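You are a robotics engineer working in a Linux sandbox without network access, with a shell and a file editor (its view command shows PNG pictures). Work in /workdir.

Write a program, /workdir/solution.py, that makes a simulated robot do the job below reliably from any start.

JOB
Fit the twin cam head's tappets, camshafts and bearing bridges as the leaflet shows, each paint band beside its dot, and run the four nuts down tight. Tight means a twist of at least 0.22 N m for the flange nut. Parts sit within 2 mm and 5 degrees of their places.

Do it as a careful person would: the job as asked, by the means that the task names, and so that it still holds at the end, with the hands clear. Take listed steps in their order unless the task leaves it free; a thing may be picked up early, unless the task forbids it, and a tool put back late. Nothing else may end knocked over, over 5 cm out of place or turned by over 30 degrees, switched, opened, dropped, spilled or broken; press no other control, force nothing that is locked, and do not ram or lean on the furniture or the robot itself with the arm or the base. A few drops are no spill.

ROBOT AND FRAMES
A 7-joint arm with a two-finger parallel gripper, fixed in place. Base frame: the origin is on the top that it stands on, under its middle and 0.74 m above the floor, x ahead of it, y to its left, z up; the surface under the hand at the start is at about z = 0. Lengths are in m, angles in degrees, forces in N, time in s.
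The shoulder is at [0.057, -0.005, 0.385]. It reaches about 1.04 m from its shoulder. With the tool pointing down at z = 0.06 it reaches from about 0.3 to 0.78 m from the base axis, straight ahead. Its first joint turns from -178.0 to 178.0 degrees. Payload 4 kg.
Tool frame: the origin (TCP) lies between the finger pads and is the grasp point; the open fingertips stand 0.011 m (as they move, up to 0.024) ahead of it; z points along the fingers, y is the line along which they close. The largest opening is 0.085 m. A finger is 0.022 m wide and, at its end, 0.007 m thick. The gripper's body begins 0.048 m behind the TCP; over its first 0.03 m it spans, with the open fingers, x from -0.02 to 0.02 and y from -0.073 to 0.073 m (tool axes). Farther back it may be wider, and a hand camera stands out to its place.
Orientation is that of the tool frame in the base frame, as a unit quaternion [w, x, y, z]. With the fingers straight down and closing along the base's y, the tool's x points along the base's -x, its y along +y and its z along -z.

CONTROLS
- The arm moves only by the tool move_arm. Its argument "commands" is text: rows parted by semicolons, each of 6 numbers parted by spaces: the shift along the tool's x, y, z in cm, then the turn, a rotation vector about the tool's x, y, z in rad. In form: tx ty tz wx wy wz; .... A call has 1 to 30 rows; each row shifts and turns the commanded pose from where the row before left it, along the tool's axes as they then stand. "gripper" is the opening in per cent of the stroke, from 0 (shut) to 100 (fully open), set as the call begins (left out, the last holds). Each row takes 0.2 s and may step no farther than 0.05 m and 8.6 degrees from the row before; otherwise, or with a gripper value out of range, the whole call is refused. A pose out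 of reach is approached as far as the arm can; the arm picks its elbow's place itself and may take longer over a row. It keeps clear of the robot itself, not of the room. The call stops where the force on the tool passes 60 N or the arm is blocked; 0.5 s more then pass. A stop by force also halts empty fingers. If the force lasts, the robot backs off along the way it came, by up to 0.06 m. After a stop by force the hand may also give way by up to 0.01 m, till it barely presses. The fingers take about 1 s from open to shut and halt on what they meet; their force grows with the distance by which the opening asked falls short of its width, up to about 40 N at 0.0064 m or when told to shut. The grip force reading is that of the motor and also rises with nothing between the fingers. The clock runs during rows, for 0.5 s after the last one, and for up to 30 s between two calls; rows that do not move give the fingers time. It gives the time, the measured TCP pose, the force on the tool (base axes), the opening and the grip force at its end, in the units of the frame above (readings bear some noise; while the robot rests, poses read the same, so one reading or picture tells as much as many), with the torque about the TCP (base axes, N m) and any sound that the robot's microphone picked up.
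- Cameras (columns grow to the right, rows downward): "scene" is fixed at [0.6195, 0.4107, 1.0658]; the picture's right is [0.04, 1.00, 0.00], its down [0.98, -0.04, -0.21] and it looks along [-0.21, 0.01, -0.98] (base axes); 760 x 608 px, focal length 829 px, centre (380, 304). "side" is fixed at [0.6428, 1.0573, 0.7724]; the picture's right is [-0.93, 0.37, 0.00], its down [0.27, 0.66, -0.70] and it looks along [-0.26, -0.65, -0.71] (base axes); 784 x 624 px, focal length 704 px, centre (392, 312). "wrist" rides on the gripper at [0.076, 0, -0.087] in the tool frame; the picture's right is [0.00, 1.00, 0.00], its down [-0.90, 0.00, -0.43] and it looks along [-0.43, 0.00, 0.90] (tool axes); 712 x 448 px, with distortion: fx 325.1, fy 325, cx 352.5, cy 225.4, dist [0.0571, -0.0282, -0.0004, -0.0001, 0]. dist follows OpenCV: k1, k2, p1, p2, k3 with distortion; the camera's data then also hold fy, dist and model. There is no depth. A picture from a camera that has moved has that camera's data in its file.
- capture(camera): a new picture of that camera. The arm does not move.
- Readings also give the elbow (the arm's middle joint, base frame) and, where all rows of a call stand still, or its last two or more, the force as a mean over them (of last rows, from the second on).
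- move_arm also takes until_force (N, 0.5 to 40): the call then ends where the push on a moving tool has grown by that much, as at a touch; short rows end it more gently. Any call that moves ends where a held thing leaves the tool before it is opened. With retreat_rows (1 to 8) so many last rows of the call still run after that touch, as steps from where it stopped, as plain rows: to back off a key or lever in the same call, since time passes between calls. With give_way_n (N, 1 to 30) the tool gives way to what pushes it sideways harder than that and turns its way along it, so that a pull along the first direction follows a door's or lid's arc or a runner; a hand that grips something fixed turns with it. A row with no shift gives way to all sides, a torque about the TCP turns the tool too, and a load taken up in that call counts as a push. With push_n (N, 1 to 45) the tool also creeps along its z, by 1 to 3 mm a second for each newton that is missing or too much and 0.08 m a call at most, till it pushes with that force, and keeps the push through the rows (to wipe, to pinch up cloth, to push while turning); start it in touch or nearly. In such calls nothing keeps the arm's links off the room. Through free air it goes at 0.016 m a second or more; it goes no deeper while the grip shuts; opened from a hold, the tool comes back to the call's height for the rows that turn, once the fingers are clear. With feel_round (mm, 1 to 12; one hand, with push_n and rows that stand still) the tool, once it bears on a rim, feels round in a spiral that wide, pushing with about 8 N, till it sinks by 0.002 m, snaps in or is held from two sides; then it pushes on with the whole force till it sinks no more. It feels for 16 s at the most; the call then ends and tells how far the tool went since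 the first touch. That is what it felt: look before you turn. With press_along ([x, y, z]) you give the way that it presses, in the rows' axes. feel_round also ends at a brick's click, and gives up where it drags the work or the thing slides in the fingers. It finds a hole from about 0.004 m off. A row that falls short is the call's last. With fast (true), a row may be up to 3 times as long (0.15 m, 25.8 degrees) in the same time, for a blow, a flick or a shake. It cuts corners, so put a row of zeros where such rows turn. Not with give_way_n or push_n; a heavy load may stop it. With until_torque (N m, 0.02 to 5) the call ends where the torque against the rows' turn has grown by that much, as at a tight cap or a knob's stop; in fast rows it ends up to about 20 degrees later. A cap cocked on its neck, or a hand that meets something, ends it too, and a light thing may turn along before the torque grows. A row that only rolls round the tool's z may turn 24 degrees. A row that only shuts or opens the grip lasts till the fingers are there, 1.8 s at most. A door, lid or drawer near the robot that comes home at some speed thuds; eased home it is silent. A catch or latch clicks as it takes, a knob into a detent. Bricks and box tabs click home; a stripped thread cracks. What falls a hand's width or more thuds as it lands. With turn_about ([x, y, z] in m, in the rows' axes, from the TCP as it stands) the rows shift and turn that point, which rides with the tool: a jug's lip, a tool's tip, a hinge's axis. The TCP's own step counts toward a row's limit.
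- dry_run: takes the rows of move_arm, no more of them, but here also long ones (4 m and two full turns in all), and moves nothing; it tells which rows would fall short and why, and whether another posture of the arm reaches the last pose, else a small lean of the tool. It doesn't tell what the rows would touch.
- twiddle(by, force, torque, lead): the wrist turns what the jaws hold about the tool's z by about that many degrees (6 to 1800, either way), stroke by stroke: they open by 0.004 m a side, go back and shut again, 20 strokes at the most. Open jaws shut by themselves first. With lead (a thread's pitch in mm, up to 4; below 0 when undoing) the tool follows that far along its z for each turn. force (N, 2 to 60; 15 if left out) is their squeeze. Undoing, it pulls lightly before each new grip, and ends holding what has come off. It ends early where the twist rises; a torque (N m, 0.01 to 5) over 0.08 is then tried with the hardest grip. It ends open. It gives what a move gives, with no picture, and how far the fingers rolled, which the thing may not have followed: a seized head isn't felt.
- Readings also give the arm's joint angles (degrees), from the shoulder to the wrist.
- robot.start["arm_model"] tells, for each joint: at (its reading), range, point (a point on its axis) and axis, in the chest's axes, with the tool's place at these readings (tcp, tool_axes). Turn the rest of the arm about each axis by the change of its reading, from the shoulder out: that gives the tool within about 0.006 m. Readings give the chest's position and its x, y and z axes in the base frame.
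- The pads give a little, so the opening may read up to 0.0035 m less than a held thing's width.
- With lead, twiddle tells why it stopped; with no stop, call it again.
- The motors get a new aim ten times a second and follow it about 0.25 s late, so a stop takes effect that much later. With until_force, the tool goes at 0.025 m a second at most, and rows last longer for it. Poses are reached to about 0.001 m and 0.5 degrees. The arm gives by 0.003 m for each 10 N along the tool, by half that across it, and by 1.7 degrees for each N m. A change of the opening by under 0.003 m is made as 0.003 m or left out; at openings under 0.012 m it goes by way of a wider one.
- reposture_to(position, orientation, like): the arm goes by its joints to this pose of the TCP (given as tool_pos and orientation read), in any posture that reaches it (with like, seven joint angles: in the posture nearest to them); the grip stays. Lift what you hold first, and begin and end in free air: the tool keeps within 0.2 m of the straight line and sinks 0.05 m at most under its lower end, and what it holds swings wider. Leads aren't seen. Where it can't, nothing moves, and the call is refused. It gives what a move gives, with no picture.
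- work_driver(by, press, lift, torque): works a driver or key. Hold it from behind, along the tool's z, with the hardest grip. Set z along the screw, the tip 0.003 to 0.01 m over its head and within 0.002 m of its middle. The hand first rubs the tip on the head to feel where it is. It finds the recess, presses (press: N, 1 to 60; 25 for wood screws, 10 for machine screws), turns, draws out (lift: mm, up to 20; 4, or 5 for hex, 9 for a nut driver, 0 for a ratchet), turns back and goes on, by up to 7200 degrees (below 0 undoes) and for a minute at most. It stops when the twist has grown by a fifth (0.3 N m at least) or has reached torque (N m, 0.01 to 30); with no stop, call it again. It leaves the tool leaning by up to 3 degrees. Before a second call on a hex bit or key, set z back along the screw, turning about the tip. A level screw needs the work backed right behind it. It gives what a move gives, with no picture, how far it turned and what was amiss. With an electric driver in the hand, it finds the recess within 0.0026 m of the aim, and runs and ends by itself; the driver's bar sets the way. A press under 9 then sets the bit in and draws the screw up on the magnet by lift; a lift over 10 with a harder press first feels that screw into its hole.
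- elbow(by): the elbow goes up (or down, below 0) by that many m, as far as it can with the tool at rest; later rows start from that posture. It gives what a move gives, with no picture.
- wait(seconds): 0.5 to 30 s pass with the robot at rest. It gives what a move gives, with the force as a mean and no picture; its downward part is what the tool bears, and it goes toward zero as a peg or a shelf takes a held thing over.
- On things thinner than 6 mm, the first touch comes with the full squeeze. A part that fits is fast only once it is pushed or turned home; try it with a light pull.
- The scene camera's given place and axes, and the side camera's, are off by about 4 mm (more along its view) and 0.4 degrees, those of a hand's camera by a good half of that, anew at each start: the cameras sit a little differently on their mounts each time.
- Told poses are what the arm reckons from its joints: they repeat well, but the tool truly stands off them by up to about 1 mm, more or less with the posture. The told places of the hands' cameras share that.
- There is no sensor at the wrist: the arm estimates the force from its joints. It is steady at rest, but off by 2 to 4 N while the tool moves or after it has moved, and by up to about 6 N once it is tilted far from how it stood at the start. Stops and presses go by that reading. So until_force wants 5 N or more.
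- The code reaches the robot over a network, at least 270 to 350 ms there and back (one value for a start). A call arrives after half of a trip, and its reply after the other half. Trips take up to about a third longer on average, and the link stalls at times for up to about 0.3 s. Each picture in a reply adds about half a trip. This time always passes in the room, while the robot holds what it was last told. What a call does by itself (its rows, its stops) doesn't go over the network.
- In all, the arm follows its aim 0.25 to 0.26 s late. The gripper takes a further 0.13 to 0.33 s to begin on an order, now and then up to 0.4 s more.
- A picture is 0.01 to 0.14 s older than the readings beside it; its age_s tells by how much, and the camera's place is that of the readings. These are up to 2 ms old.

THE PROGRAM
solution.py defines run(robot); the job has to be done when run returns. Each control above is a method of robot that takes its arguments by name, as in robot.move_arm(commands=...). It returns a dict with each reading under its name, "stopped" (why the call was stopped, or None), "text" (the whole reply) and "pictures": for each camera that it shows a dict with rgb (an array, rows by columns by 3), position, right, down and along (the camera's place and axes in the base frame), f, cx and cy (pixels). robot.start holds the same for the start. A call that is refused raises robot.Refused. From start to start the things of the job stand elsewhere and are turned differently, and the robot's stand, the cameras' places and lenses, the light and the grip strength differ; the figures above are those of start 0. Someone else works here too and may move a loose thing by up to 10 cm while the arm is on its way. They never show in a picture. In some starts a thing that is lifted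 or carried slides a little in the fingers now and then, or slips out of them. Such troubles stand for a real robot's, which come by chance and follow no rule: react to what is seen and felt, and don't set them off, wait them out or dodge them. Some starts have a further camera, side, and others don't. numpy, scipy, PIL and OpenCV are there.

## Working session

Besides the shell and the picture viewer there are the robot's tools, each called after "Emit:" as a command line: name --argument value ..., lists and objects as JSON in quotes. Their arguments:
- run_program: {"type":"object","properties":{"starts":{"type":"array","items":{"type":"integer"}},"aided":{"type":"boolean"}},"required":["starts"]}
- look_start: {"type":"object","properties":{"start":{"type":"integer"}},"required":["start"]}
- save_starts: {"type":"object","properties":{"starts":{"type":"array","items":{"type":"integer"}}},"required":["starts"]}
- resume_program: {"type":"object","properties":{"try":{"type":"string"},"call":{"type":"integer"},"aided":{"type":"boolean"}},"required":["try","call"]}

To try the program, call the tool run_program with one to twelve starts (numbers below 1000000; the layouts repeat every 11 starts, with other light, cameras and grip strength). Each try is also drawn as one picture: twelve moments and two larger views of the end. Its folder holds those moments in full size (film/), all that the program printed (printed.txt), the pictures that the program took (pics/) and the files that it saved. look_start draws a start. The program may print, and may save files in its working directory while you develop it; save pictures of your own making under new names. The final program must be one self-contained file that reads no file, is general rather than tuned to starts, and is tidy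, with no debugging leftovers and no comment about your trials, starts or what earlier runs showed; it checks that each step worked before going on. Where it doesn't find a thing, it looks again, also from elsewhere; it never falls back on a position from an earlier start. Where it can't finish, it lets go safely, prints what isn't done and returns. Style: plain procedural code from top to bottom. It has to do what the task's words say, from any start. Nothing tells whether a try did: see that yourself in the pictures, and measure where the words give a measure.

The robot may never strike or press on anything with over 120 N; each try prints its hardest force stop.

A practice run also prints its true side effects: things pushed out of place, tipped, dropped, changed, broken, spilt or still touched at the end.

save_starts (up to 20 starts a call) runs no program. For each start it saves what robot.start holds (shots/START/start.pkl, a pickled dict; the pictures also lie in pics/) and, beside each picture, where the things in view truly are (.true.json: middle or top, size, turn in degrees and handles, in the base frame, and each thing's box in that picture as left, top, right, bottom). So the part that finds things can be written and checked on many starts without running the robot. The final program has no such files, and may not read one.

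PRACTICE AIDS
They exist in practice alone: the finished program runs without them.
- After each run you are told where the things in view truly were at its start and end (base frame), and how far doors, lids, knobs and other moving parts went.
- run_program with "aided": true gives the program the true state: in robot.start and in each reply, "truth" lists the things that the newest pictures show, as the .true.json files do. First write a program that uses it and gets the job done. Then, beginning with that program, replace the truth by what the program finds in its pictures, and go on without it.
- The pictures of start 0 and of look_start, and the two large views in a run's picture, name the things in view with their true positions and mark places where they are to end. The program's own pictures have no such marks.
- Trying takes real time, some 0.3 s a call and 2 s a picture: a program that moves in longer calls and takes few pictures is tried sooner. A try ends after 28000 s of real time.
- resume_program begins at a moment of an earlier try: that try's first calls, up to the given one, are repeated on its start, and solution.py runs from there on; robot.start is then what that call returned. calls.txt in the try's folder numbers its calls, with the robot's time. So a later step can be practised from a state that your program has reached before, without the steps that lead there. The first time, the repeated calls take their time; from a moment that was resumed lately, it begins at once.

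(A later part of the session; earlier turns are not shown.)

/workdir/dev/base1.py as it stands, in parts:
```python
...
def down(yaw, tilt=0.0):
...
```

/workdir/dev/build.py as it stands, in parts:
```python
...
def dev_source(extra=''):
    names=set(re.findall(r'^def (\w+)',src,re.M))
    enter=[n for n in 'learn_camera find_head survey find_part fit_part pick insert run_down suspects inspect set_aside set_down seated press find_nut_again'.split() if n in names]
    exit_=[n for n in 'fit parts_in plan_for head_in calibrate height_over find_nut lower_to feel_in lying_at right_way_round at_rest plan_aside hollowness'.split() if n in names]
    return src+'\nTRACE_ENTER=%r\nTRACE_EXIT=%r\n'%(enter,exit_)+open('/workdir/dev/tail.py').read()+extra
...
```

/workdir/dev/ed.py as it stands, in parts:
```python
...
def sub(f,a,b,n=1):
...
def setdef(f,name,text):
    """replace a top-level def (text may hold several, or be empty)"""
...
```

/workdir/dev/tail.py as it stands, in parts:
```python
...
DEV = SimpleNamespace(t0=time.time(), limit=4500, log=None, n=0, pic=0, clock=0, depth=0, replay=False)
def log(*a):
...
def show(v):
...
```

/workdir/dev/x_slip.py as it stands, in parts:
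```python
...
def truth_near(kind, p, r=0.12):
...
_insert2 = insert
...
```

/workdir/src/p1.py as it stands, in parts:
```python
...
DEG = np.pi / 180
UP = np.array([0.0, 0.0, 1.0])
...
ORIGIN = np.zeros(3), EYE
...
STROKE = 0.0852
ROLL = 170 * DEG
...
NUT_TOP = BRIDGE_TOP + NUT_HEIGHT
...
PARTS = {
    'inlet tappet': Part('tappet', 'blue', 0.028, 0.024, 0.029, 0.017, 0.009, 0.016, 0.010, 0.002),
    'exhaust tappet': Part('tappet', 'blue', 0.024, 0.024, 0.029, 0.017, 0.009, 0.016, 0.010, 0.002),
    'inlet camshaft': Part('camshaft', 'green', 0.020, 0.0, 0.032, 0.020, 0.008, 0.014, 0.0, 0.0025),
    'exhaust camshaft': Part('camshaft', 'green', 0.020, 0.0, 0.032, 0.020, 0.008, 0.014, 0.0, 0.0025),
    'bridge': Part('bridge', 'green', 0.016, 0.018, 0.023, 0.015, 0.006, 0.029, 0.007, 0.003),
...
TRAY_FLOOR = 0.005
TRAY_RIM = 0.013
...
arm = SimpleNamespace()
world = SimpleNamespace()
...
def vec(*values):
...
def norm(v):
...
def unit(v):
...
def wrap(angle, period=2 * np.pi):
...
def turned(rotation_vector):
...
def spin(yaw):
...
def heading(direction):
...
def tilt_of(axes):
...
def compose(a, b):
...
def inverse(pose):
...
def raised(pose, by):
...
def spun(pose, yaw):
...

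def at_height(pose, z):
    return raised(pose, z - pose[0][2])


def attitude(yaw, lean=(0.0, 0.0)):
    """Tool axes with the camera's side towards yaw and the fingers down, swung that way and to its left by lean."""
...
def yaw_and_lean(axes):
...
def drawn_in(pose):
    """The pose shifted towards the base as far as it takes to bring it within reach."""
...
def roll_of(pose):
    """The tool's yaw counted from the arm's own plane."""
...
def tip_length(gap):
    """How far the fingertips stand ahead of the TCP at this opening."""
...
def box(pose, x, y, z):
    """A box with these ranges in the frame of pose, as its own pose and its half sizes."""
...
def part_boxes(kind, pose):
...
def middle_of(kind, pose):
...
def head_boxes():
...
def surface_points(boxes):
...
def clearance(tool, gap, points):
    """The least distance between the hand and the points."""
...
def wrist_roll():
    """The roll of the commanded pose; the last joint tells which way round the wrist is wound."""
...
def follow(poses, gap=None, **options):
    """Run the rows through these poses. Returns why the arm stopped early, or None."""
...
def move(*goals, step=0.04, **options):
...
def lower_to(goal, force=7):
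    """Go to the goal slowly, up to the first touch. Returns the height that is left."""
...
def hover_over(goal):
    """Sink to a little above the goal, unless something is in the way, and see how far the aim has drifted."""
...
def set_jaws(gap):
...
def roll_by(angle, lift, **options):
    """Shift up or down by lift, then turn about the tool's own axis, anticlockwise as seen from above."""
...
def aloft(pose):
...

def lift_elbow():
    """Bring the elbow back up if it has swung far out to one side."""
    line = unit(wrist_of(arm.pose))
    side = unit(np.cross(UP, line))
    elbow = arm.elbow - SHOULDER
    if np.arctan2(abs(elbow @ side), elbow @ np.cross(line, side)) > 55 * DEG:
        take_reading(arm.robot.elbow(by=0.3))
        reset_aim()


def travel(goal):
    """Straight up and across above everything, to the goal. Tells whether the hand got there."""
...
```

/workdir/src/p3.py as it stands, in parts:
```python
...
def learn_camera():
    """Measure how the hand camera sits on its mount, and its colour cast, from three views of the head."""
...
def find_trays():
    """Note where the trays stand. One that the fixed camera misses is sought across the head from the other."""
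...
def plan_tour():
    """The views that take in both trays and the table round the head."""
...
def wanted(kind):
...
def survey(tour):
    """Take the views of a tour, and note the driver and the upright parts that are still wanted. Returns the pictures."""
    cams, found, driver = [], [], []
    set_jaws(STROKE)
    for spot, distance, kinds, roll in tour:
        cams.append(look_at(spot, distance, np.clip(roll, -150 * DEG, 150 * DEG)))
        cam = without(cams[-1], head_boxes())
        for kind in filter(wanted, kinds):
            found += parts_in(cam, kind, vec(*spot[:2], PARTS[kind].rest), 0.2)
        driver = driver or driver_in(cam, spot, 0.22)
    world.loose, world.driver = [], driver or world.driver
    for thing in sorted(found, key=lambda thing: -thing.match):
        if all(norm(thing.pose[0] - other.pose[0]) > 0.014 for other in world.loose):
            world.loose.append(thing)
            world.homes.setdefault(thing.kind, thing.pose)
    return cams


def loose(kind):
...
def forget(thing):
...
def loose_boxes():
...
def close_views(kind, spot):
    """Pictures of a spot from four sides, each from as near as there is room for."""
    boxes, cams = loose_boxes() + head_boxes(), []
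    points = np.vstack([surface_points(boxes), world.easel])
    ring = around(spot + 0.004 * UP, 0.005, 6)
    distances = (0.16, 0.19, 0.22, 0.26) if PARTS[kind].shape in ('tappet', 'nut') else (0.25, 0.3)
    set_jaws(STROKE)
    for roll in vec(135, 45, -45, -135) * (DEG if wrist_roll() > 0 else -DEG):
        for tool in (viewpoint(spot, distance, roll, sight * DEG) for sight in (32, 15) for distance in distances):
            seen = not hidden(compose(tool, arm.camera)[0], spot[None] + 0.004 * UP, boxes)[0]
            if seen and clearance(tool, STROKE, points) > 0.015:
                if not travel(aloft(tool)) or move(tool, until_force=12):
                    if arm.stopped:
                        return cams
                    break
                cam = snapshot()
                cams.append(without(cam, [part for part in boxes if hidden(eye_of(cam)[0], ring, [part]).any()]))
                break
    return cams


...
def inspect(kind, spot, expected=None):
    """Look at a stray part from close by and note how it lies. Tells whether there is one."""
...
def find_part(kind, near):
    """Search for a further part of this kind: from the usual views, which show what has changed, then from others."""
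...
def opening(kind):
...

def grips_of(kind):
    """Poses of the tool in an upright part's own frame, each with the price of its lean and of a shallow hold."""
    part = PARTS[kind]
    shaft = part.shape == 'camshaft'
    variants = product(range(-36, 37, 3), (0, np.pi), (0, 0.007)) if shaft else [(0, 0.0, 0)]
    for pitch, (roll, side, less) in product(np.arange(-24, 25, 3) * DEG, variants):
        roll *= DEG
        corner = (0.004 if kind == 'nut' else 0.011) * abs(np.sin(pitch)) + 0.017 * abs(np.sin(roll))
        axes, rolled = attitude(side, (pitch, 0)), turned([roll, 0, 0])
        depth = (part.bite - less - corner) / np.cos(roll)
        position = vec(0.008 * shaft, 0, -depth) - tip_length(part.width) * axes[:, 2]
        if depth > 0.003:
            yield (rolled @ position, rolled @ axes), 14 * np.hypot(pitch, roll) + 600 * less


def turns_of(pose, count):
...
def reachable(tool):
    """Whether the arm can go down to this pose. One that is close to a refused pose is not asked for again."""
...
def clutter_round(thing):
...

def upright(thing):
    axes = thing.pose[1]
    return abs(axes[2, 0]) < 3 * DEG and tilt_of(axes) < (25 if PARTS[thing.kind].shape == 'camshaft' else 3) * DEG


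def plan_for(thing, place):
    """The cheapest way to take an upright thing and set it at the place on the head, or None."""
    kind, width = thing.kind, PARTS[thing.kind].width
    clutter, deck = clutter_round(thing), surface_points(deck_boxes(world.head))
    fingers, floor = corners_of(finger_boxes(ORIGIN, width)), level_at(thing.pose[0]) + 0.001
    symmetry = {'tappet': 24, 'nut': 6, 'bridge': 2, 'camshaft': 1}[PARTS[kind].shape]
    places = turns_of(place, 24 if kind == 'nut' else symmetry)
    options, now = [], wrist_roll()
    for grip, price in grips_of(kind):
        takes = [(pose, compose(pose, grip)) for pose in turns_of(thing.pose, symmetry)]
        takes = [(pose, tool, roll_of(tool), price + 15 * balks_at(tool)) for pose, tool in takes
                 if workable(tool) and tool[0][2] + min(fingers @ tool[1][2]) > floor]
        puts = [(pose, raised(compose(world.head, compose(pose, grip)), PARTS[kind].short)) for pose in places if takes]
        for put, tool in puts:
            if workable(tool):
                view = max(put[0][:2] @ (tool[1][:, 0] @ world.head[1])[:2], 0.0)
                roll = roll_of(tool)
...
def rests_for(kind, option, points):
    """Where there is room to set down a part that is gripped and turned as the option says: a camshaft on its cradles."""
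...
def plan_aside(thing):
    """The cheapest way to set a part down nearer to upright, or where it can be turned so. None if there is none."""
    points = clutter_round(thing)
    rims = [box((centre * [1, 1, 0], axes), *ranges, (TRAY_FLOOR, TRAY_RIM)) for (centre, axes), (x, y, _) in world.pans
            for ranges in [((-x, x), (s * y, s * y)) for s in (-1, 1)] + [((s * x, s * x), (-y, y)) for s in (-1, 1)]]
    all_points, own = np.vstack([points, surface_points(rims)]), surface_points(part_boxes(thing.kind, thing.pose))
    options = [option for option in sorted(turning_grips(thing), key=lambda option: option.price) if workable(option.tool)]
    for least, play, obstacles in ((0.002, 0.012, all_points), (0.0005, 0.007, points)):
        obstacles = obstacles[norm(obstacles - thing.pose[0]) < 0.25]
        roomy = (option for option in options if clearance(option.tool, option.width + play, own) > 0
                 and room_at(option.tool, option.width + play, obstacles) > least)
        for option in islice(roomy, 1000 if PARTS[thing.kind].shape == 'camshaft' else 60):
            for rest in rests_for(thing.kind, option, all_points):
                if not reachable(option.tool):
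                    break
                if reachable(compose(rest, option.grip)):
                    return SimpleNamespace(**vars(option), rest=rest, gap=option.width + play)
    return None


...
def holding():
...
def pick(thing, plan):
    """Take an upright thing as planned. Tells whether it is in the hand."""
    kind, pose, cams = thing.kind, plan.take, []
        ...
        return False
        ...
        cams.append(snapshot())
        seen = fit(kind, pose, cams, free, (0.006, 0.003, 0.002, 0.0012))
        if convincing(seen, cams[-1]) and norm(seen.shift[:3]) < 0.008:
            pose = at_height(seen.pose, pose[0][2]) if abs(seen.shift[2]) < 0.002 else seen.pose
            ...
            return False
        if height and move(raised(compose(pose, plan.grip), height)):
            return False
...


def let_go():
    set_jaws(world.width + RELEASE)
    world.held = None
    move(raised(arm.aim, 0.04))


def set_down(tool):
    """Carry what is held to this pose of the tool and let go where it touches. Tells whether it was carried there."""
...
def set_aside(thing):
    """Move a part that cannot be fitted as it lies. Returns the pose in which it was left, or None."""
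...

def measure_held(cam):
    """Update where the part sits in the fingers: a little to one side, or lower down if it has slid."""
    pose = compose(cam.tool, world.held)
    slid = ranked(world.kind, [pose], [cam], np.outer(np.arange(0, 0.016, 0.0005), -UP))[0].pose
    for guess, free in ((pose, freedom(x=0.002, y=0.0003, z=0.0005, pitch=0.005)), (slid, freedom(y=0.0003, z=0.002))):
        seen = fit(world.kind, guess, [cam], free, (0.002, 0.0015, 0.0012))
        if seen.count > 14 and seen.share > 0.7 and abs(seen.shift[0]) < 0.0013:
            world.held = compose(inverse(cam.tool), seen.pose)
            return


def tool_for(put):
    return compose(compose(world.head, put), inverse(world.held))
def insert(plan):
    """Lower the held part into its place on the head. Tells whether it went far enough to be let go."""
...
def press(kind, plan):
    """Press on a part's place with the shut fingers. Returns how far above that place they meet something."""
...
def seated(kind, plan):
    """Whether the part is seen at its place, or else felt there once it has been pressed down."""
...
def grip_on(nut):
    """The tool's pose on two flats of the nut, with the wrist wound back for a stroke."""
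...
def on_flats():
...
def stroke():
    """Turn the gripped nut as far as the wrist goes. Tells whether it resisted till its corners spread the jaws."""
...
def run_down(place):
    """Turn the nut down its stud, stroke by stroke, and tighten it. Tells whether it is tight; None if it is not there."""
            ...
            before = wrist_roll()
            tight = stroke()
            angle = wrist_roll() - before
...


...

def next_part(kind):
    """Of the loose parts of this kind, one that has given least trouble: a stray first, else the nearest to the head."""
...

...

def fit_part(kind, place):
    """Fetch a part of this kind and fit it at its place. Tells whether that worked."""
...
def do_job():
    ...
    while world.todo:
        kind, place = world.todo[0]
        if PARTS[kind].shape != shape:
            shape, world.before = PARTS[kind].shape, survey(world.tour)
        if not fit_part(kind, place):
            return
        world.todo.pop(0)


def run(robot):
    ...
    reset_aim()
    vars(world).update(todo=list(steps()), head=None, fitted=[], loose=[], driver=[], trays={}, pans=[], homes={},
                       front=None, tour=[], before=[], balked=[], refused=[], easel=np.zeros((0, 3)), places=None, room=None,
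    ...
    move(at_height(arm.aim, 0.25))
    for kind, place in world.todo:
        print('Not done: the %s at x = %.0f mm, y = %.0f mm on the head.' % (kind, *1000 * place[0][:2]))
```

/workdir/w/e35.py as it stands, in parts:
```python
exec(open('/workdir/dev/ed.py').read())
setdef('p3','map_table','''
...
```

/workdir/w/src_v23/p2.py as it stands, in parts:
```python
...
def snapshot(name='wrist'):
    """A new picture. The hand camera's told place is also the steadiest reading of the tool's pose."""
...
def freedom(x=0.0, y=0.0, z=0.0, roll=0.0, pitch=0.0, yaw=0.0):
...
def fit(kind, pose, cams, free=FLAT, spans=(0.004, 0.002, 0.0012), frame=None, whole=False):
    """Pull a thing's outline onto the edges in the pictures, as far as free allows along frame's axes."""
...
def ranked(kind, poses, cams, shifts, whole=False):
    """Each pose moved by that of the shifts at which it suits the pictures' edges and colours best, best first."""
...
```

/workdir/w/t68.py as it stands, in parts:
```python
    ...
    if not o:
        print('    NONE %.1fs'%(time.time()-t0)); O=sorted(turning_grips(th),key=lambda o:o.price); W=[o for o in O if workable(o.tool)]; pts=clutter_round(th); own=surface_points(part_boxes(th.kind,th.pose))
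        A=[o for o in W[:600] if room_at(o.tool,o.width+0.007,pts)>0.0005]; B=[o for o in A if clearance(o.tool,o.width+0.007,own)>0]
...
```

```bash
cd /workdir && cat dev/ed.py && cat > w/e24.py <<'E'
exec(open('/workdir/dev/ed.py').read())
sub('p1','''def at_height(pose, z):''','''def rolled(pose, angle):
    return pose[0], pose[1] @ turned([angle, 0, 0])


def backed(tool, by):
    """The tool drawn upwards in the plane of its pads, so that they do not rub on what is between them."""
    across = tool[1][:, 1]
    return tool[0] + by * unit(UP - across[2] * across), tool[1]


def at_height(pose, z):''')
setdef('p1','roll_by','''def roll_by(angle, lift, sideways=0 * UP, **options):
    """Shift up or down by lift, then turn about the tool's own axis, anticlockwise from above; step sideways half way."""
    start, count = raised(arm.aim, lift), int(abs(angle) / (15 * DEG)) + 1
    poses = [spun(start, -angle * k / count) for k in range(count + 1)]
    if sideways.any():
        poses = poses[:count // 2 + 1] + [(position + sideways, axes) for position, axes in poses[count // 2:]]
    return follow(poses, **options)
''')
sub('p1','''def lift_elbow():''','''def open_wide():
    """Rise clear of everything and open the jaws, so that they hide little."""
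    if arm.gap < STROKE - 0.002:
        move(aloft(arm.aim))
        set_jaws(STROKE)


def lift_elbow():''')
sub('p3','    set_jaws(STROKE)\n','    open_wide()\n',2)
sub('p3','if seen and clearance(tool, STROKE, points) > 0.015:','if seen and clearance(tool, STROKE, points) > 0.015 and reachable(tool):')
setdef('p3','grips_of','''def grips_of(thing, place):
    """Poses of the tool in the part's frame, each with the poses in which it can then be put, and with a price.

    The hand leans sideways only on a camshaft. One that has rolled is turned back as far as the hand can lean.
    """
    part, roll = PARTS[thing.kind], np.arctan2(*thing.pose[1][2, 1:])
    shaft = part.shape == 'camshaft'
    leans = {(lean - roll, lean, np.clip(wrap(lean - roll), -most, most)) for lean in np.arange(-36, 37, 3) * DEG
             for most in (vec(36, 18) * DEG)[:1 + thing.stray]}
    variants = product(leans, (0, np.pi), (0, 0.007)) if shaft else [((0, 0, 0), 0, 0)]
    for pitch, ((turn, first, last), side, less) in product(np.arange(-24, 25, 3) * DEG, variants):
        lean, left = max(abs(first), abs(last)), wrap(last - turn)
        corner = (0.004 if part.shape == 'nut' else 0.011) * abs(np.sin(pitch)) + 0.017 * np.sin(lean)
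        depth, axes = (part.bite - less - corner) / np.cos(lean), attitude(side, (pitch, 0))
        grip = compose(rolled(ORIGIN, turn), (vec(0.008 * shaft, 0, -depth) - tip_length(part.width) * axes[:, 2], axes))
        puts = turns_of(raised(rolled(place, left), max(0.014 * abs(np.sin(left)) - 0.008, 0)),
                        {'bridge': 2, 'camshaft': 1}.get(part.shape, 24))
        if depth > 0.003:
            yield grip, puts, 14 * np.hypot(pitch, lean) + 600 * less + 40 * abs(left)
''')
setdef('p3','upright','''def upright(thing):
    return PARTS[thing.kind].shape == 'camshaft' or tilt_of(thing.pose[1]) < 3 * DEG
''')
sub('p3','''    places = turns_of(place, 24 if kind == 'nut' else symmetry)
''','')
sub('p3','for grip, price in grips_of(kind):','for grip, places, price in grips_of(thing, place):')
sub('p3','''"""The cheapest way to take an upright thing and set it at the place on the head, or None."""''','''"""The cheapest way to take a camshaft or an upright part and set it at the place on the head, or None."""''')
sub('p3','''        seen = fit(kind, pose, cams, free, (0.006, 0.003, 0.002, 0.0012))
        if convincing''','''        seen = fit(kind, pose, cams, free, (0.006, 0.003, 0.002, 0.0012), spin(heading(pose[1][:, 0])))
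        if convincing''')
sub('p3','if height and move(raised(compose(pose, plan.grip), height)):','if height and move(backed(compose(pose, plan.grip), height)):')
sub('p3','''    world.held = None
    move(raised(arm.aim, 0.04))''','''    world.held = None
    move(backed(arm.aim, 0.04))''')
setdef('p3','measure_held','''def measure_held(cam):
    """Update where the part sits in the fingers: a little to one side, or lower down if it has slid."""
    pose = compose(cam.tool, world.held)
    along, across = pose[1][:, 0], cam.tool[1][:, 1]
    slides = np.array([backed(cam.tool, -by)[0] for by in np.arange(0, 0.016, 0.0005)]) - cam.tool[0]
    slid = ranked(world.kind, [pose], [cam], slides)[0].pose
    for guess, free in ((pose, freedom(x=0.002, y=0.0003, z=0.0005, pitch=0.005)), (slid, freedom(y=0.0003, z=0.002))):
        seen = fit(world.kind, guess, [cam], free, (0.002, 0.0015, 0.0012), np.c_[along, across, np.cross(along, across)])
        if seen.count > 14 and seen.share > 0.7 and abs(seen.shift[0]) < 0.0013:
            world.held = compose(inverse(cam.tool), seen.pose)
            return
''')
setdef('p3','press','''def press(kind, place):
    """Press on a part's place with the shut fingers. Returns how far above that place they meet something."""
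    position, axes = compose(world.head, place)
    position = position + UP * (tip_length(0) + PARTS[kind].width / 2 * (PARTS[kind].shape == 'camshaft'))
    tool = min(turns_of((position, attitude(heading(axes[:, 0]))), 2), key=lambda tool: abs(roll_of(tool)))
    set_jaws(0)
    if not travel(aloft(tool)):
        return None
    hover_over(tool)
    over = lower_to(raised(tool, -0.008), 16) - 0.008
    move(raised(arm.aim, 0.04))
    return over
''')
setdef('p3','seated','''def seated(kind, place):
    """Whether the part is seen at its place, or else felt or seen there once it has been pressed down."""
    for measure in (height_over, press, height_over):
        over = measure(kind, place)
        if over is not None and -0.003 < over < 0.0016:
            return True
    return False
''')
setdef('p3','stroke','''def stroke(drift):
    """Turn the gripped nut as far as the wrist goes, and take back the drift by which it has dragged the loose head.

    Tells whether it resisted till its corners spread the jaws.
    """
    if roll_by(-ROLL - wrist_roll(), -0.001, -unit(drift) * min(norm(drift), 0.004), until_torque=0.22):
        for _ in range(10):
            if on_flats() and wrist_roll() > -ROLL - 10 * DEG:
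                roll_by(-4 * DEG, 0)
    return not on_flats() and arm.gap > PARTS['nut'].width
''')
sub('p3','tight = stroke()','tight = stroke((nut[0] - compose(world.head, place)[0]) * [1, 1, 0])')
setdef('p3','next_part','''def step_at(thing):
    """The step whose place the part is already in, though perhaps not all the way down, or None."""
    part = PARTS[thing.kind]
    for step in world.todo:
        offset, axes = compose(inverse(compose(world.head, step[1])), thing.pose)
        period = {'bridge': np.pi, 'camshaft': 2 * np.pi}.get(part.shape, DEG)
        if (step[0] == thing.kind and norm(offset[:2]) < 0.003 and abs(wrap(heading(axes[:, 0]), period)) < 5 * DEG
                and tilt_of(axes) < 6 * DEG and (-0.01 if part.shape == 'nut' else -0.004) < offset[2] < part.entry):
            return step
    return None


def next_part(kind):
    """Of the loose parts of this kind, one that has given least trouble: a stray first, else the nearest to the head."""
    return min(loose(kind), key=lambda thing: (sum(norm(tool[0] - thing.pose[0]) < 0.035 for tool in world.balked) // 2,
                                               not thing.stray, norm(thing.pose[0] - world.head[0])))
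''')
setdef('p3','deliver','''def secure(step, height):
    """See that a part at its place is seated, or run a nut down from this height. Ticks the step off if that works."""
    kind, place = step
    if run_down(at_height(place, height)) if kind == 'nut' else seated(kind, place):
        world.fitted.append((kind, at_height(place, NUT_TOP) if kind == 'nut' else place))
        world.todo = [other for other in world.todo if other is not step]


def deliver(thing, plan):
    """Fit the held part, or take it back if it will not go in. Returns the pose in which it was let go at its place."""
    tool, rest, step = arm.pose, None, world.todo[0]
    if insert(plan):
        let_go()
        rest = compose(world.head, plan.put)
    elif holding():
        world.balked.append(tool)
        set_down(tool)
    world.held = None
    may_have_rolled = thing.stray and PARTS[thing.kind].shape == 'camshaft'
    if norm((arm.pose[0] - compose(world.head, plan.put)[0])[:2]) < 0.03 and not may_have_rolled:
        secure(step, step[1][0][2])
    return rest
''')
setdef('p3','fit_part','''def fit_part(kind):
    """Fetch a part of this kind and fit it at the next place. Tells whether that worked."""
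    count = wanted(kind)
    if not loose(kind):
        find_part(kind, world.trays[PARTS[kind].tray])
    for _ in range(14):
        if not loose(kind):
            break
        thing = next_part(kind)
        forget(thing)
        if step_at(thing):
            secure(step_at(thing), thing.pose[0][2])
        if wanted(kind) < count:
            return True
        if abs(arm.gap - opening(kind)) > 0.002:
            set_jaws(opening(kind))
        world.refused, near, rest = [], middle_of(kind, thing.pose), None
        plan = upright(thing) and plan_for(thing, world.todo[0][1])
        if plan and pick(thing, plan):
            rest, near = deliver(thing, plan), arm.pose[0]
        elif not plan and world.places is not None:
            rest = set_aside(thing)
            near = middle_of(kind, rest) if rest else arm.pose[0] if world.held else near
        world.held = None
        if wanted(kind) < count:
            return True
        if not (rest and inspect(kind, middle_of(kind, rest), rest)):
            find_part(kind, near * [1, 1, 0])
    return False
''')
sub('p3','''        kind, place = world.todo[0]
        if PARTS''','''        kind = world.todo[0][0]
        if PARTS''')
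sub('p3','''        if not fit_part(kind, place):
            return
        world.todo.pop(0)
''','''        if not fit_part(kind):
            return
''')
E
python3 w/e24.py; grep -n "def run_down" -A24 src/p3.py
```

```text
import re
def sub(f,a,b,n=1):
    p=open('/workdir/src/%s.py'%f).read(); assert p.count(a)>=1,(f,a); assert n is None or p.count(a)==n,(p.count(a),a)
    open('/workdir/src/%s.py'%f,'w').write(p.replace(a,b))
def setdef(f,name,text):
    """replace a top-level def (text may hold several, or be empty)"""
    p=open('/workdir/src/%s.py'%f).read(); a=re.search(r'^def %s\('%name,p,re.M).start(); m=re.compile(r'\n\n\n(?=\S)').search(p,a)
    rest=p[m.end():] if m else ''
    t=text.strip('\n'); p=p[:a]+(t+('\n\n\n' if rest else '\n') if t else '')+rest
    open('/workdir/src/%s.py'%f,'w').write(p.rstrip('\n')+'\n')
668:def run_down(place):
669-    """Turn the nut down its stud, stroke by stroke, and tighten it. Tells whether it is tight; None if it is not there."""
670-    nut, deeper, tight = compose(world.head, place), 0.0, False
671-    set_jaws(opening('nut'))
672-    for _ in range(20):
673-        roll_by(roll_of(grip_on(nut)) - wrist_roll(), 0.005)
674-        nut = find_nut(nut) or find_nut_again(place, nut[0][2])
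675-        if nut is None:
676-            return None
677-        move(raised(grip_on(nut), -deeper))
678-        set_jaws(0)
679-        if on_flats():
680-            before = wrist_roll()
681-            tight = stroke((nut[0] - compose(world.head, place)[0]) * [1, 1, 0])
682-            angle = wrist_roll() - before
683-            nut = spun(at_height(nut, max(nut[0][2] + PITCH * angle / (2 * np.pi), NUT_TOP)), angle)
684-        if not tight and not on_flats():
685-            deeper += 0.0008 if arm.gap < PARTS['nut'].width else -0.0008
686-        set_jaws(opening('nut'))
687-        if tight:
688-            break
689-    move(raised(arm.aim, 0.035))
690-    return tight
691-
692-
```

```bash
cd /workdir && cat > w/e25.py <<'E'
exec(open('/workdir/dev/ed.py').read())
setdef('p3','upright','')
setdef('p3','clutter_round','''def clutter_round(thing, rims=True):
    """Points on all that the hand must keep clear of; round a stray part also the easel and the trays' rims."""
    edges = [box((centre * [1, 1, 0], axes), *ranges, (TRAY_FLOOR, TRAY_RIM)) for (centre, axes), (x, y, _) in world.pans
             for s in (-1, 1) for ranges in (((-x, x), (s * y, s * y)), ((s * x, s * x), (-y, y)))]
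    points = surface_points(loose_boxes() + head_boxes() + edges * (rims and thing.stray))
    return np.vstack([points, world.easel]) if thing.stray else points
''')
sub('p3','''    points = clutter_round(thing)
    rims = [box((centre * [1, 1, 0], axes), *ranges, (TRAY_FLOOR, TRAY_RIM)) for (centre, axes), (x, y, _) in world.pans
            for ranges in [((-x, x), (s * y, s * y)) for s in (-1, 1)] + [((s * x, s * x), (-y, y)) for s in (-1, 1)]]
    all_points, own = np.vstack([points, surface_points(rims)]), surface_points(part_boxes(thing.kind, thing.pose))
''','''    points, own = clutter_round(thing), surface_points(part_boxes(thing.kind, thing.pose))
''')
sub('p3','((0.002, 0.012, all_points), (0.0005, 0.007, points))','((0.002, 0.012, points), (0.0005, 0.007, clutter_round(thing, rims=False)))')
sub('p3','rests_for(thing.kind, option, all_points)','rests_for(thing.kind, option, points)')
sub('p3','''    kind, width = thing.kind, PARTS[thing.kind].width
    clutter, deck''','''    kind, width = thing.kind, PARTS[thing.kind].width
    if PARTS[kind].shape != 'camshaft' and tilt_of(thing.pose[1]) > 3 * DEG:
        return None
    clutter, deck''')
sub('p3','plan = upright(thing) and plan_for(thing, world.todo[0][1])','plan = plan_for(thing, world.todo[0][1])')
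sub('p3','''    set_jaws(opening('nut'))
    for _ in range(20):''','''    set_jaws(opening('nut'))
    travel(aloft(grip_on(nut)))
    for _ in range(20):''')
setdef('p3','secure','''def secure(step, height):
    """See that a part at its place is seated, or run a nut down from this height, and tick the step off if it is there."""
    kind, place = step
    firm = run_down(at_height(place, height)) if kind == 'nut' else seated(kind, place) or None
    if firm is not None:
        world.fitted.append((kind, at_height(place, NUT_TOP) if kind == 'nut' else place))
        world.todo = [other for other in world.todo if other is not step]
        world.untightened += [step] * (not firm)
''')
sub('p3','head=None, fitted=[],','untightened=[], head=None, fitted=[],')
sub('p3','for kind, place in world.todo:\n        print','for kind, place in world.untightened + world.todo:\n        print')
E
python3 w/e25.py; sed -i 's/set_down seated press find_nut_again/set_down seated press find_nut_again secure/; s/plan_aside hollowness/plan_aside hollowness step_at/' dev/build.py; cat dev/x_slip.py dev/o_mix.py dev/x_truth.py; cat w/t68.py; cat dev/sm.sh
```

```text
# practice: let go of parts on the way, then leave the rest to the program
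def truth_near(kind, p, r=0.12):
    truth = DEV.truth if hasattr(DEV, 'truth') else []
    truth = truth['things'] if isinstance(truth, dict) else truth
    name = {'nut': 'flange nut', 'bridge': 'bearing bridge'}.get(kind, kind)
    ts = sorted([t for t in truth if t['name'] == name], key=lambda t: norm(vec(*t['centre']) - p))
    return ' '.join('%s y%.0f tilt%d' % (vec(*t['centre']) * 1000, t['yaw'], t.get('tilt', -1)) for t in ts[:1])
_keep = Spy.keep
def keep(self, name, kw, r):
    if name == 'capture' and 'truth' in r: DEV.truth = r['truth']
    _keep(self, name, kw, r)
Spy.keep = keep
_inspect2 = inspect
def inspect(kind, spot, expected=None):
    ok = _inspect2(kind, spot, expected)
    got = world.loose[-1].pose if ok else None
    log('INSPECT', kind, '#%d' % DEV.n, 'got', ok and '%s tilt%.0f' % (middle_of(kind, got) * 1000, tilt_of(got[1]) / DEG), 'truth', truth_near(kind, spot))
    return ok
_insert2 = insert
def insert(plan):
    if DEV.drop:
        DEV.drop = False; rng = DEV.rng
        a, b = aloft(arm.aim), aloft(tool_for(plan.put))
        yaw, lean = yaw_and_lean(a[1])
        new = lean + vec(rng.uniform(-25, 25), rng.uniform(-25, 25)) * DEG * (0.3 if 'cam' in world.kind else 1)
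        p = a[0] + rng.uniform(0.05, 1.0) * (b[0] - a[0])
        travel(drawn_in((p, attitude(yaw, new))))
        set_jaws(0.05); log('DROP', world.kind, show(p)); world.held = None
        move((arm.aim[0], attitude(yaw, lean)))
        return False
    return _insert2(plan)
def do_job():
    DEV.rng = np.random.default_rng(SEED + int(arm.robot.start['pictures']['scene']['rgb'].sum()) % 100000)
    learn_camera(); find_trays(); plan_tour()
    todo = list(world.todo); shape = None
    for k, drop in ORDER:
        kind, place = todo[k]
        if PARTS[kind].shape != shape:
            shape, world.before = PARTS[kind].shape, survey(world.tour)
        DEV.drop = drop
        ok = fit_part(kind, place)
        log('RESULT', kind, ok, 'left', len(loose(kind)), 'of', wanted(kind)); print(kind, ok, len(loose(kind)), end='; ')
        world.todo = [t for t in world.todo if t is not todo[k]]
    world.todo.clear()
SEED = 2; ORDER = [(0, True), (8, True), (9, False), (10, True), (11, False), (12, True), (13, True)]
def run_down(place):
    move(raised(arm.aim, 0.02)); return True
# practice: let go of parts on the way, then leave the rest to the program
def truth_near(kind, p, r=0.12):
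    truth = DEV.truth if hasattr(DEV, 'truth') else []
    truth = truth['things'] if isinstance(truth, dict) else truth
    name = {'nut': 'flange nut', 'bridge': 'bearing bridge'}.get(kind, kind)
    ts = sorted([t for t in truth if t['name'] == name], key=lambda t: norm(vec(*t['centre']) - p))
    return ' '.join('%s y%.0f tilt%d' % (vec(*t['centre']) * 1000, t['yaw'], t.get('tilt', -1)) for t in ts[:1])
_keep = Spy.keep
def keep(self, name, kw, r):
    if name == 'capture' and 'truth' in r: DEV.truth = r['truth']
    _keep(self, name, kw, r)
Spy.keep = keep
_inspect2 = inspect
def inspect(kind, spot, expected=None):
    ok = _inspect2(kind, spot, expected)
    got = world.loose[-1].pose if ok else None
    log('INSPECT', kind, '#%d' % DEV.n, 'got', ok and '%s tilt%.0f' % (middle_of(kind, got) * 1000, tilt_of(got[1]) / DEG), 'truth', truth_near(kind, spot))
    return ok
exec(open('/workdir/w/insp.py').read())
import sys
feasible=lambda *a: True
def P(pose):
    if pose[1][2,2]<-0.55: y,l=yaw_and_lean(pose[1]); return '<%s y%.0f l%s>'%((pose[0]*1000).round(1),y/DEG,(l/DEG).round())
    return '<%s tilt%.0f to%.0f>'%((pose[0]*1000).round(1),tilt_of(pose[1])/DEG,heading(pose[1][:,2])/DEG)
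for a in sys.argv[1:]:
    run,n=a.split('#'); run='021_start'+run if '_' not in run else run
    i=[i for i in inspections(run) if i.n==int(n)][0]
    cams=cams_of(i); a_=unit(np.cross(world.trays['green']-world.trays['blue'],UP)); world.front=a_*np.sign(a_@world.head[0]); world.refused=[]; world.balked=[]
    close_views=lambda k,s: cams
    t0=time.time(); ok=inspect(i.kind,i.spot); print(a,i.kind,ok,'truth',i.c*1000,i.tilt,'%.1fs'%(time.time()-t0))
    if not ok: continue
    th=world.loose.pop(); print('   ',(middle_of(i.kind,th.pose)*1000).round(1),P(th.pose))
    t0=time.time(); o=plan_aside(th)
    if not o:
        print('    NONE %.1fs'%(time.time()-t0)); O=sorted(turning_grips(th),key=lambda o:o.price); W=[o for o in O if workable(o.tool)]; pts=clutter_round(th); own=surface_points(part_boxes(th.kind,th.pose))
        A=[o for o in W[:600] if room_at(o.tool,o.width+0.007,pts)>0.0005]; B=[o for o in A if clearance(o.tool,o.width+0.007,own)>0]
        print('    options',len(O),'workable',len(W),'room',len(A),'own',len(B),'homes',list(world.homes),'loose',[(t.kind,(t.pose[0]*1000).round()) for t in world.loose if 'cam' in t.kind])
        for o in B[:3]:
            if th.kind in world.homes:
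                rest=world.homes[th.kind][0],world.homes[th.kind][1]@o.stance[1]; tool=compose(rest,o.grip); print('     ',P(o.tool),P(tool),workable(tool),room_at(tool,o.width+RELEASE,pts),room_at(tool,o.width+RELEASE,world.easel))
        for o in W[:3]: print('   w  ',P(o.tool),room_at(o.tool,o.width+0.007,pts),room_at(o.tool,o.width+0.007,world.easel),clearance(o.tool,o.width+0.007,own))
        continue
    print('    %.1fs'%(time.time()-t0),'price %.0f rank %.1f w%.1f'%(o.price,o.rank,o.width*1000),P(o.tool),'->',P(compose(o.rest,o.grip)),P(o.rest),'low %.1f'%(lowest_of(i.kind,o.rest)*1000))
#!/bin/bash
# summary of recovery logs
for r in "$@"; do echo "== $r"; grep -E "DROP|INSPECT|RESULT|< hollowness|< plan_aside|< suspects|< press|Error|Traceback|< seated False" runs/$r/log.txt | sed -E 's/^ +//; s/pose=.*tool=/tool=/; s/stance=.*gap=/gap=/' | cut -c1-${W:-210}; done
```

```bash
cd /workdir && python3 - <<'E'
p=open('dev/x_slip.py').read()
a=p.index('_insert2 = insert')
p=p[:a]+'''_insert2 = insert
def insert(plan):
    if DEV.drop:
        mode = DEV.drop; DEV.drop = False; rng = DEV.rng
        a, b = aloft(arm.aim), aloft(tool_for(plan.put))
        yaw, lean = yaw_and_lean(a[1])
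        if mode == 'home':
            move(raised(arm.aim, rng.uniform(0.02, 0.08))); set_jaws(0.05); log('DROP', world.kind, 'home'); world.held = None
            move(aloft(arm.aim)); return False
        if mode == 'head':
            travel((b[0] + vec(*rng.uniform(-0.004, 0.004, 2), 0), b[1])); set_jaws(0.05); log('DROP', world.kind, 'head'); world.held = None
            return False
        new = lean + vec(rng.uniform(-25, 25), rng.uniform(-25, 25)) * DEG * (0.3 if 'cam' in world.kind else 1)
        p = a[0] + rng.uniform(0.05, 1.0) * (b[0] - a[0])
        travel(drawn_in((p, attitude(yaw, new))))
        set_jaws(0.05); log('DROP', world.kind, show(p)); world.held = None
        move((arm.aim[0], attitude(yaw, lean)))
        return False
    return _insert2(plan)
def do_job():
    DEV.rng = np.random.default_rng(SEED + int(arm.robot.start['pictures']['scene']['rgb'].sum()) % 100000)
    learn_camera(); find_trays(); plan_tour()
    todo = list(world.todo); shape = None
    first = [todo[k] for k, _ in ORDER]
    world.todo = first + [t for t in todo if not any(t is f for f in first)]
    for k, drop in ORDER:
        kind, place = todo[k]
        if PARTS[kind].shape != shape:
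            shape, world.before = PARTS[kind].shape, survey(world.tour)
        DEV.drop = drop
        ok = fit_part(kind)
        snapshot()
        log('RESULT', kind, ok, 'left', len(loose(kind)), 'of', wanted(kind), 'truth', truth_near(kind, compose(world.head, place)[0])); print(kind, ok, len(loose(kind)), end='; ')
        if not ok: world.todo.pop(0)
    world.todo.clear()
'''
open('dev/x_slip.py','w').write(p)
open('dev/o_cam.py','w').write("SEED = 3; ORDER = [(0, False), (3, False), (8, 'home'), (9, True)]\n")
E
python3 dev/build.py dev/x_slip.py dev/o_cam.py
```

```text
2121 lines
```

Emit:
run_program --starts '[41,30,2,4,0,9]' --aided true

```text
start 41: the program ran to its end; ended at 831 s after 563 calls; force stops 0; side effects: none; picture: runs/023_start41/film.png
truly, at the start (base frame, m): twin cam head middle [0.244, 0.327, 0.058], turned 78.0 degrees; inlet tappet middle [0.698, 0.303, 0.017], turned -160.0 degrees; inlet tappet middle [0.651, 0.287, 0.017], turned -160.0 degrees; inlet tappet middle [0.604, 0.27, 0.017], turned -160.0 degrees; inlet tappet middle [0.557, 0.253, 0.017], turned -160.0 degrees; inlet camshaft middle [-0.013, 0.25, 0.032], turned 174.0 degrees; exhaust tappet middle [0.679, 0.355, 0.017], turned -160.0 degrees; exhaust tappet middle [0.632, 0.338, 0.017], turned -160.0 degrees; exhaust tappet middle [0.585, 0.322, 0.017], turned -160.0 degrees; exhaust tappet middle [0.538, 0.305, 0.017], turned -160.0 degrees; exhaust camshaft middle [-0.007, 0.305, 0.032], turned 174.0 degrees; bearing bridge middle [0.042, 0.34, 0.014], turned 84.0 degrees; bearing bridge middle [0.045, 0.374, 0.014], turned 84.0 degrees; flange nut middle [0.661, 0.407, 0.015], turned -160.0 degrees; flange nut middle [0.614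, 0.39, 0.015], turned -160.0 degrees; flange nut middle [0.567, 0.374, 0.015], turned -160.0 degrees
truly, at the end (base frame, m): twin cam head middle [0.245, 0.327, 0.058], turned 78.0 degrees; inlet tappet middle [0.698, 0.303, 0.017], turned -160.0 degrees; inlet tappet middle [0.651, 0.286, 0.017], turned -160.0 degrees; inlet tappet middle [0.232, 0.407, 0.058], turned -138.0 degrees; inlet tappet middle [0.202, 0.259, 0.058], turned -83.0 degrees; inlet camshaft middle [0.219, 0.34, 0.086], turned 78.0 degrees; exhaust tappet middle [0.679, 0.355, 0.017], turned -160.0 degrees; exhaust tappet middle [0.632, 0.338, 0.017], turned -160.0 degrees; exhaust tappet middle [0.585, 0.322, 0.017], turned -160.0 degrees; exhaust tappet middle [0.538, 0.305, 0.017], turned -160.0 degrees; exhaust camshaft middle [0.273, 0.328, 0.086], turned 78.0 degrees; bearing bridge middle [0.042, 0.34, 0.014], turned 84.0 degrees; bearing bridge middle [0.045, 0.374, 0.014], turned 84.0 degrees; flange nut middle [0.661, 0.407, 0.015], turned -160.0 degrees; flange nut middle [0.614, 0.39, 0.015], turned -160.0 degrees; flange nut middle [0.567, 0.373, 0.015], turned -160.0 degrees
inlet tappet True 3; inlet tappet True 2; inlet camshaft True 0; exhaust camshaft True 0; robot time 831, calls 563, pics 122, real 819

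start 30: the program ran to its end; ended at 943 s after 581 calls; force stops 0; side effects: none; picture: runs/023_start30/film.png
truly, at the start (base frame, m): twin cam head middle [0.244, 0.327, 0.058], turned 78.0 degrees; inlet tappet middle [0.698, 0.304, 0.017], turned -160.0 degrees; inlet tappet middle [0.651, 0.287, 0.017], turned -160.0 degrees; inlet tappet middle [0.604, 0.27, 0.017], turned -160.0 degrees; inlet tappet middle [0.556, 0.253, 0.017], turned -160.0 degrees; inlet camshaft middle [-0.013, 0.25, 0.032], turned 174.0 degrees; exhaust tappet middle [0.679, 0.356, 0.017], turned -160.0 degrees; exhaust tappet middle [0.632, 0.339, 0.017], turned -160.0 degrees; exhaust tappet middle [0.585, 0.322, 0.017], turned -160.0 degrees; exhaust tappet middle [0.538, 0.305, 0.017], turned -160.0 degrees; exhaust camshaft middle [-0.008, 0.305, 0.032], turned 174.0 degrees; bearing bridge middle [0.042, 0.34, 0.014], turned 84.0 degrees; bearing bridge middle [0.045, 0.374, 0.014], turned 84.0 degrees; flange nut middle [0.661, 0.407, 0.015], turned -160.0 degrees; flange nut middle [0.614, 0.391, 0.015], turned -160.0 degrees; flange nut middle [0.567, 0.374, 0.015], turned -160.0 degrees
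truly, at the end (base frame, m): twin cam head middle [0.244, 0.327, 0.058], turned 79.0 degrees; inlet tappet middle [0.698, 0.304, 0.017], turned -160.0 degrees; inlet tappet middle [0.651, 0.287, 0.017], turned -160.0 degrees; inlet tappet middle [0.232, 0.407, 0.058], turned -128.0 degrees; inlet tappet middle [0.202, 0.259, 0.058], turned -84.0 degrees; inlet camshaft middle [0.219, 0.341, 0.086], turned 79.0 degrees; exhaust tappet middle [0.679, 0.356, 0.017], turned -160.0 degrees; exhaust tappet middle [0.632, 0.339, 0.017], turned -160.0 degrees; exhaust tappet middle [0.585, 0.322, 0.017], turned -160.0 degrees; exhaust tappet middle [0.538, 0.305, 0.017], turned -160.0 degrees; exhaust camshaft middle [0.274, 0.33, 0.086], turned 79.0 degrees; bearing bridge middle [0.041, 0.341, 0.014], turned 84.0 degrees; bearing bridge middle [0.045, 0.374, 0.014], turned 84.0 degrees; flange nut middle [0.661, 0.407, 0.015], turned -160.0 degrees; flange nut middle [0.614, 0.391, 0.015], turned -160.0 degrees; flange nut middle [0.567, 0.374, 0.015], turned -160.0 degrees
inlet tappet True 3; inlet tappet True 2; inlet camshaft True 0; exhaust camshaft True 0; robot time 943, calls 581, pics 135, real 923

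start 2: the program ran to its end; ended at 466 s after 255 calls; force stops 0; side effects: none; picture: runs/023_start2/film.png
truly, at the start (base frame, m): twin cam head middle [0.343, 0.312, 0.058], turned 169.0 degrees; inlet tappet middle [0.736, 0.28, 0.017], turned -167.0 degrees; inlet tappet middle [0.688, 0.269, 0.017], turned -167.0 degrees; inlet tappet middle [0.639, 0.258, 0.017], turned -167.0 degrees; inlet tappet middle [0.59, 0.246, 0.017], turned -167.0 degrees; inlet camshaft middle [0.036, 0.265, 0.032], turned 172.0 degrees; exhaust tappet middle [0.724, 0.334, 0.017], turned -167.0 degrees; exhaust tappet middle [0.675, 0.323, 0.017], turned -167.0 degrees; exhaust tappet middle [0.627, 0.311, 0.017], turned -167.0 degrees; exhaust tappet middle [0.578, 0.3, 0.017], turned -167.0 degrees; exhaust camshaft middle [0.043, 0.32, 0.032], turned 172.0 degrees; bearing bridge middle [0.094, 0.353, 0.014], turned 82.0 degrees; bearing bridge middle [0.099, 0.387, 0.014], turned 82.0 degrees; flange nut middle [0.711, 0.388, 0.015], turned -167.0 degrees; flange nut middle [0.663, 0.376, 0.015], turned -167.0 degrees; flange nut middle [0.614, 0.365, 0.015], turned -167.0 degrees
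truly, at the end (base frame, m): twin cam head middle [0.343, 0.312, 0.058], turned 169.0 degrees; inlet tappet middle [0.736, 0.28, 0.017], turned -167.0 degrees; inlet tappet middle [0.688, 0.269, 0.017], turned -167.0 degrees; inlet tappet middle [0.263, 0.299, 0.058], turned 179.0 degrees; inlet tappet middle [0.411, 0.27, 0.058], turned -1.0 degrees; inlet camshaft middle [0.33, 0.286, 0.086], turned 169.0 degrees; exhaust tappet middle [0.724, 0.334, 0.017], turned -167.0 degrees; exhaust tappet middle [0.675, 0.323, 0.017], turned -167.0 degrees; exhaust tappet middle [0.627, 0.311, 0.017], turned -167.0 degrees; exhaust tappet middle [0.578, 0.3, 0.017], turned -167.0 degrees; exhaust camshaft middle [0.341, 0.341, 0.086], turned 169.0 degrees; bearing bridge middle [0.094, 0.353, 0.014], turned 82.0 degrees; bearing bridge middle [0.099, 0.387, 0.014], turned 82.0 degrees; flange nut middle [0.711, 0.388, 0.015], turned -167.0 degrees; flange nut middle [0.663, 0.376, 0.015], turned -167.0 degrees; flange nut middle [0.614, 0.365, 0.015], turned -167.0 degrees
inlet tappet True 3; inlet tappet True 2; inlet camshaft True 0; exhaust camshaft True 0; robot time 466, calls 255, pics 76, real 454

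start 4: the program ran to its end; ended at 468 s after 249 calls; force stops 0; side effects: none; picture: runs/023_start4/film.png
truly, at the start (base frame, m): twin cam head middle [0.338, 0.327, 0.058], turned -102.0 degrees; inlet tappet middle [0.708, 0.281, 0.017], turned -179.0 degrees; inlet tappet middle [0.658, 0.279, 0.017], turned -179.0 degrees; inlet tappet middle [0.608, 0.278, 0.017], turned -179.0 degrees; inlet tappet middle [0.558, 0.277, 0.017], turned -179.0 degrees; inlet camshaft middle [0.014, 0.28, 0.032], turned -172.0 degrees; exhaust tappet middle [0.707, 0.336, 0.017], turned -179.0 degrees; exhaust tappet middle [0.657, 0.334, 0.017], turned -179.0 degrees; exhaust tappet middle [0.607, 0.333, 0.017], turned -179.0 degrees; exhaust tappet middle [0.557, 0.332, 0.017], turned -179.0 degrees; exhaust camshaft middle [0.006, 0.335, 0.032], turned -172.0 degrees; bearing bridge middle [0.045, 0.381, 0.014], turned 98.0 degrees; bearing bridge middle [0.041, 0.415, 0.014], turned 98.0 degrees; flange nut middle [0.705, 0.391, 0.015], turned -179.0 degrees; flange nut middle [0.655, 0.389, 0.015], turned -179.0 degrees; flange nut middle [0.605, 0.388, 0.015], turned -179.0 degrees
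truly, at the end (base frame, m): twin cam head middle [0.338, 0.327, 0.058], turned -102.0 degrees; inlet tappet middle [0.708, 0.28, 0.017], turned -179.0 degrees; inlet tappet middle [0.658, 0.279, 0.017], turned -179.0 degrees; inlet tappet middle [0.349, 0.247, 0.058], turned -100.0 degrees; inlet tappet middle [0.381, 0.395, 0.058], turned -160.0 degrees; inlet camshaft middle [0.364, 0.314, 0.086], turned -102.0 degrees; exhaust tappet middle [0.706, 0.335, 0.017], turned -179.0 degrees; exhaust tappet middle [0.656, 0.334, 0.017], turned -179.0 degrees; exhaust tappet middle [0.606, 0.333, 0.017], turned -179.0 degrees; exhaust tappet middle [0.556, 0.332, 0.017], turned -179.0 degrees; exhaust camshaft middle [0.309, 0.326, 0.086], turned -102.0 degrees; bearing bridge middle [0.045, 0.381, 0.014], turned 98.0 degrees; bearing bridge middle [0.041, 0.415, 0.014], turned 98.0 degrees; flange nut middle [0.705, 0.39, 0.015], turned -179.0 degrees; flange nut middle [0.655, 0.389, 0.015], turned -179.0 degrees; flange nut middle [0.605, 0.388, 0.015], turned -179.0 degrees
inlet tappet True 3; inlet tappet True 2; inlet camshaft True 0; exhaust camshaft True 0; robot time 467, calls 249, pics 76, real 457

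start 0: the program ran to its end; ended at 444 s after 251 calls; force stops 0; side effects: none; picture: runs/023_start0/film.png
truly, at the start (base frame, m): twin cam head middle [0.41, 0.368, 0.058], turned 11.0 degrees; inlet tappet middle [0.333, 0.043, 0.017], turned 96.0 degrees; inlet tappet middle [0.327, 0.092, 0.017], turned 96.0 degrees; inlet tappet middle [0.322, 0.142, 0.017], turned 96.0 degrees; inlet tappet middle [0.316, 0.192, 0.017], turned 96.0 degrees; inlet camshaft middle [0.302, 0.682, 0.032], turned 89.0 degrees; exhaust tappet middle [0.387, 0.049, 0.017], turned 96.0 degrees; exhaust tappet middle [0.382, 0.098, 0.017], turned 96.0 degrees; exhaust tappet middle [0.376, 0.148, 0.017], turned 96.0 degrees; exhaust tappet middle [0.371, 0.198, 0.017], turned 96.0 degrees; exhaust camshaft middle [0.358, 0.681, 0.032], turned 89.0 degrees; bearing bridge middle [0.397, 0.635, 0.014], turned -1.0 degrees; bearing bridge middle [0.431, 0.634, 0.014], turned -1.0 degrees; flange nut middle [0.442, 0.055, 0.015], turned 96.0 degrees; flange nut middle [0.437, 0.104, 0.015], turned 96.0 degrees; flange nut middle [0.431, 0.154, 0.015], turned 96.0 degrees
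truly, at the end (base frame, m): twin cam head middle [0.41, 0.368, 0.058], turned 11.0 degrees; inlet tappet middle [0.333, 0.043, 0.017], turned 96.0 degrees; inlet tappet middle [0.327, 0.092, 0.017], turned 96.0 degrees; inlet tappet middle [0.479, 0.41, 0.058], turned -104.0 degrees; inlet tappet middle [0.331, 0.382, 0.058], turned 76.0 degrees; inlet camshaft middle [0.412, 0.397, 0.086], turned 11.0 degrees; exhaust tappet middle [0.387, 0.049, 0.017], turned 96.0 degrees; exhaust tappet middle [0.382, 0.098, 0.017], turned 96.0 degrees; exhaust tappet middle [0.376, 0.148, 0.017], turned 96.0 degrees; exhaust tappet middle [0.371, 0.198, 0.017], turned 96.0 degrees; exhaust camshaft middle [0.423, 0.342, 0.086], turned 11.0 degrees; bearing bridge middle [0.397, 0.635, 0.014], turned -1.0 degrees; bearing bridge middle [0.431, 0.634, 0.014], turned -1.0 degrees; flange nut middle [0.442, 0.055, 0.015], turned 96.0 degrees; flange nut middle [0.437, 0.104, 0.015], turned 96.0 degrees; flange nut middle [0.431, 0.154, 0.015], turned 96.0 degrees
inlet tappet True 3; inlet tappet True 2; inlet camshaft True 0; exhaust camshaft True 0; robot time 444, calls 251, pics 81, real 416

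start 9: the program ran to its end; ended at 498 s after 279 calls; force stops 0; side effects: none; picture: runs/023_start9/film.png
truly, at the start (base frame, m): twin cam head middle [0.476, 0.002, 0.058], turned 5.0 degrees; inlet tappet middle [0.707, -0.306, 0.017], turned 144.0 degrees; inlet tappet middle [0.666, -0.277, 0.017], turned 144.0 degrees; inlet tappet middle [0.626, -0.248, 0.017], turned 144.0 degrees; inlet tappet middle [0.585, -0.218, 0.017], turned 144.0 degrees; inlet camshaft middle [0.196, 0.183, 0.032], turned 139.0 degrees; exhaust tappet middle [0.739, -0.262, 0.017], turned 144.0 degrees; exhaust tappet middle [0.699, -0.233, 0.017], turned 144.0 degrees; exhaust tappet middle [0.658, -0.203, 0.017], turned 144.0 degrees; exhaust tappet middle [0.618, -0.174, 0.017], turned 144.0 degrees; exhaust camshaft middle [0.233, 0.225, 0.032], turned 139.0 degrees; bearing bridge middle [0.293, 0.225, 0.014], turned 49.0 degrees; bearing bridge middle [0.316, 0.25, 0.014], turned 49.0 degrees; flange nut middle [0.771, -0.218, 0.015], turned 144.0 degrees; flange nut middle [0.731, -0.188, 0.015], turned 144.0 degrees; flange nut middle [0.69, -0.159, 0.015], turned 144.0 degrees
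truly, at the end (base frame, m): twin cam head middle [0.476, 0.002, 0.058], turned 5.0 degrees; inlet tappet middle [0.706, -0.306, 0.017], turned 144.0 degrees; inlet tappet middle [0.666, -0.277, 0.017], turned 144.0 degrees; inlet tappet middle [0.549, 0.036, 0.058], turned 171.0 degrees; inlet tappet middle [0.399, 0.023, 0.058], turned -105.0 degrees; inlet camshaft middle [0.482, 0.031, 0.086], turned 5.0 degrees; exhaust tappet middle [0.739, -0.262, 0.017], turned 144.0 degrees; exhaust tappet middle [0.698, -0.232, 0.017], turned 144.0 degrees; exhaust tappet middle [0.658, -0.203, 0.017], turned 144.0 degrees; exhaust tappet middle [0.618, -0.173, 0.017], turned 144.0 degrees; exhaust camshaft middle [0.486, -0.025, 0.086], turned 5.0 degrees; bearing bridge middle [0.293, 0.225, 0.014], turned 49.0 degrees; bearing bridge middle [0.316, 0.25, 0.014], turned 49.0 degrees; flange nut middle [0.771, -0.217, 0.015], turned 144.0 degrees; flange nut middle [0.731, -0.188, 0.015], turned 144.0 degrees; flange nut middle [0.69, -0.159, 0.015], turned 144.0 degrees
inlet tappet True 3; inlet tappet True 2; inlet camshaft True 0; exhaust camshaft True 0; robot time 497, calls 279, pics 84, real 460
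```

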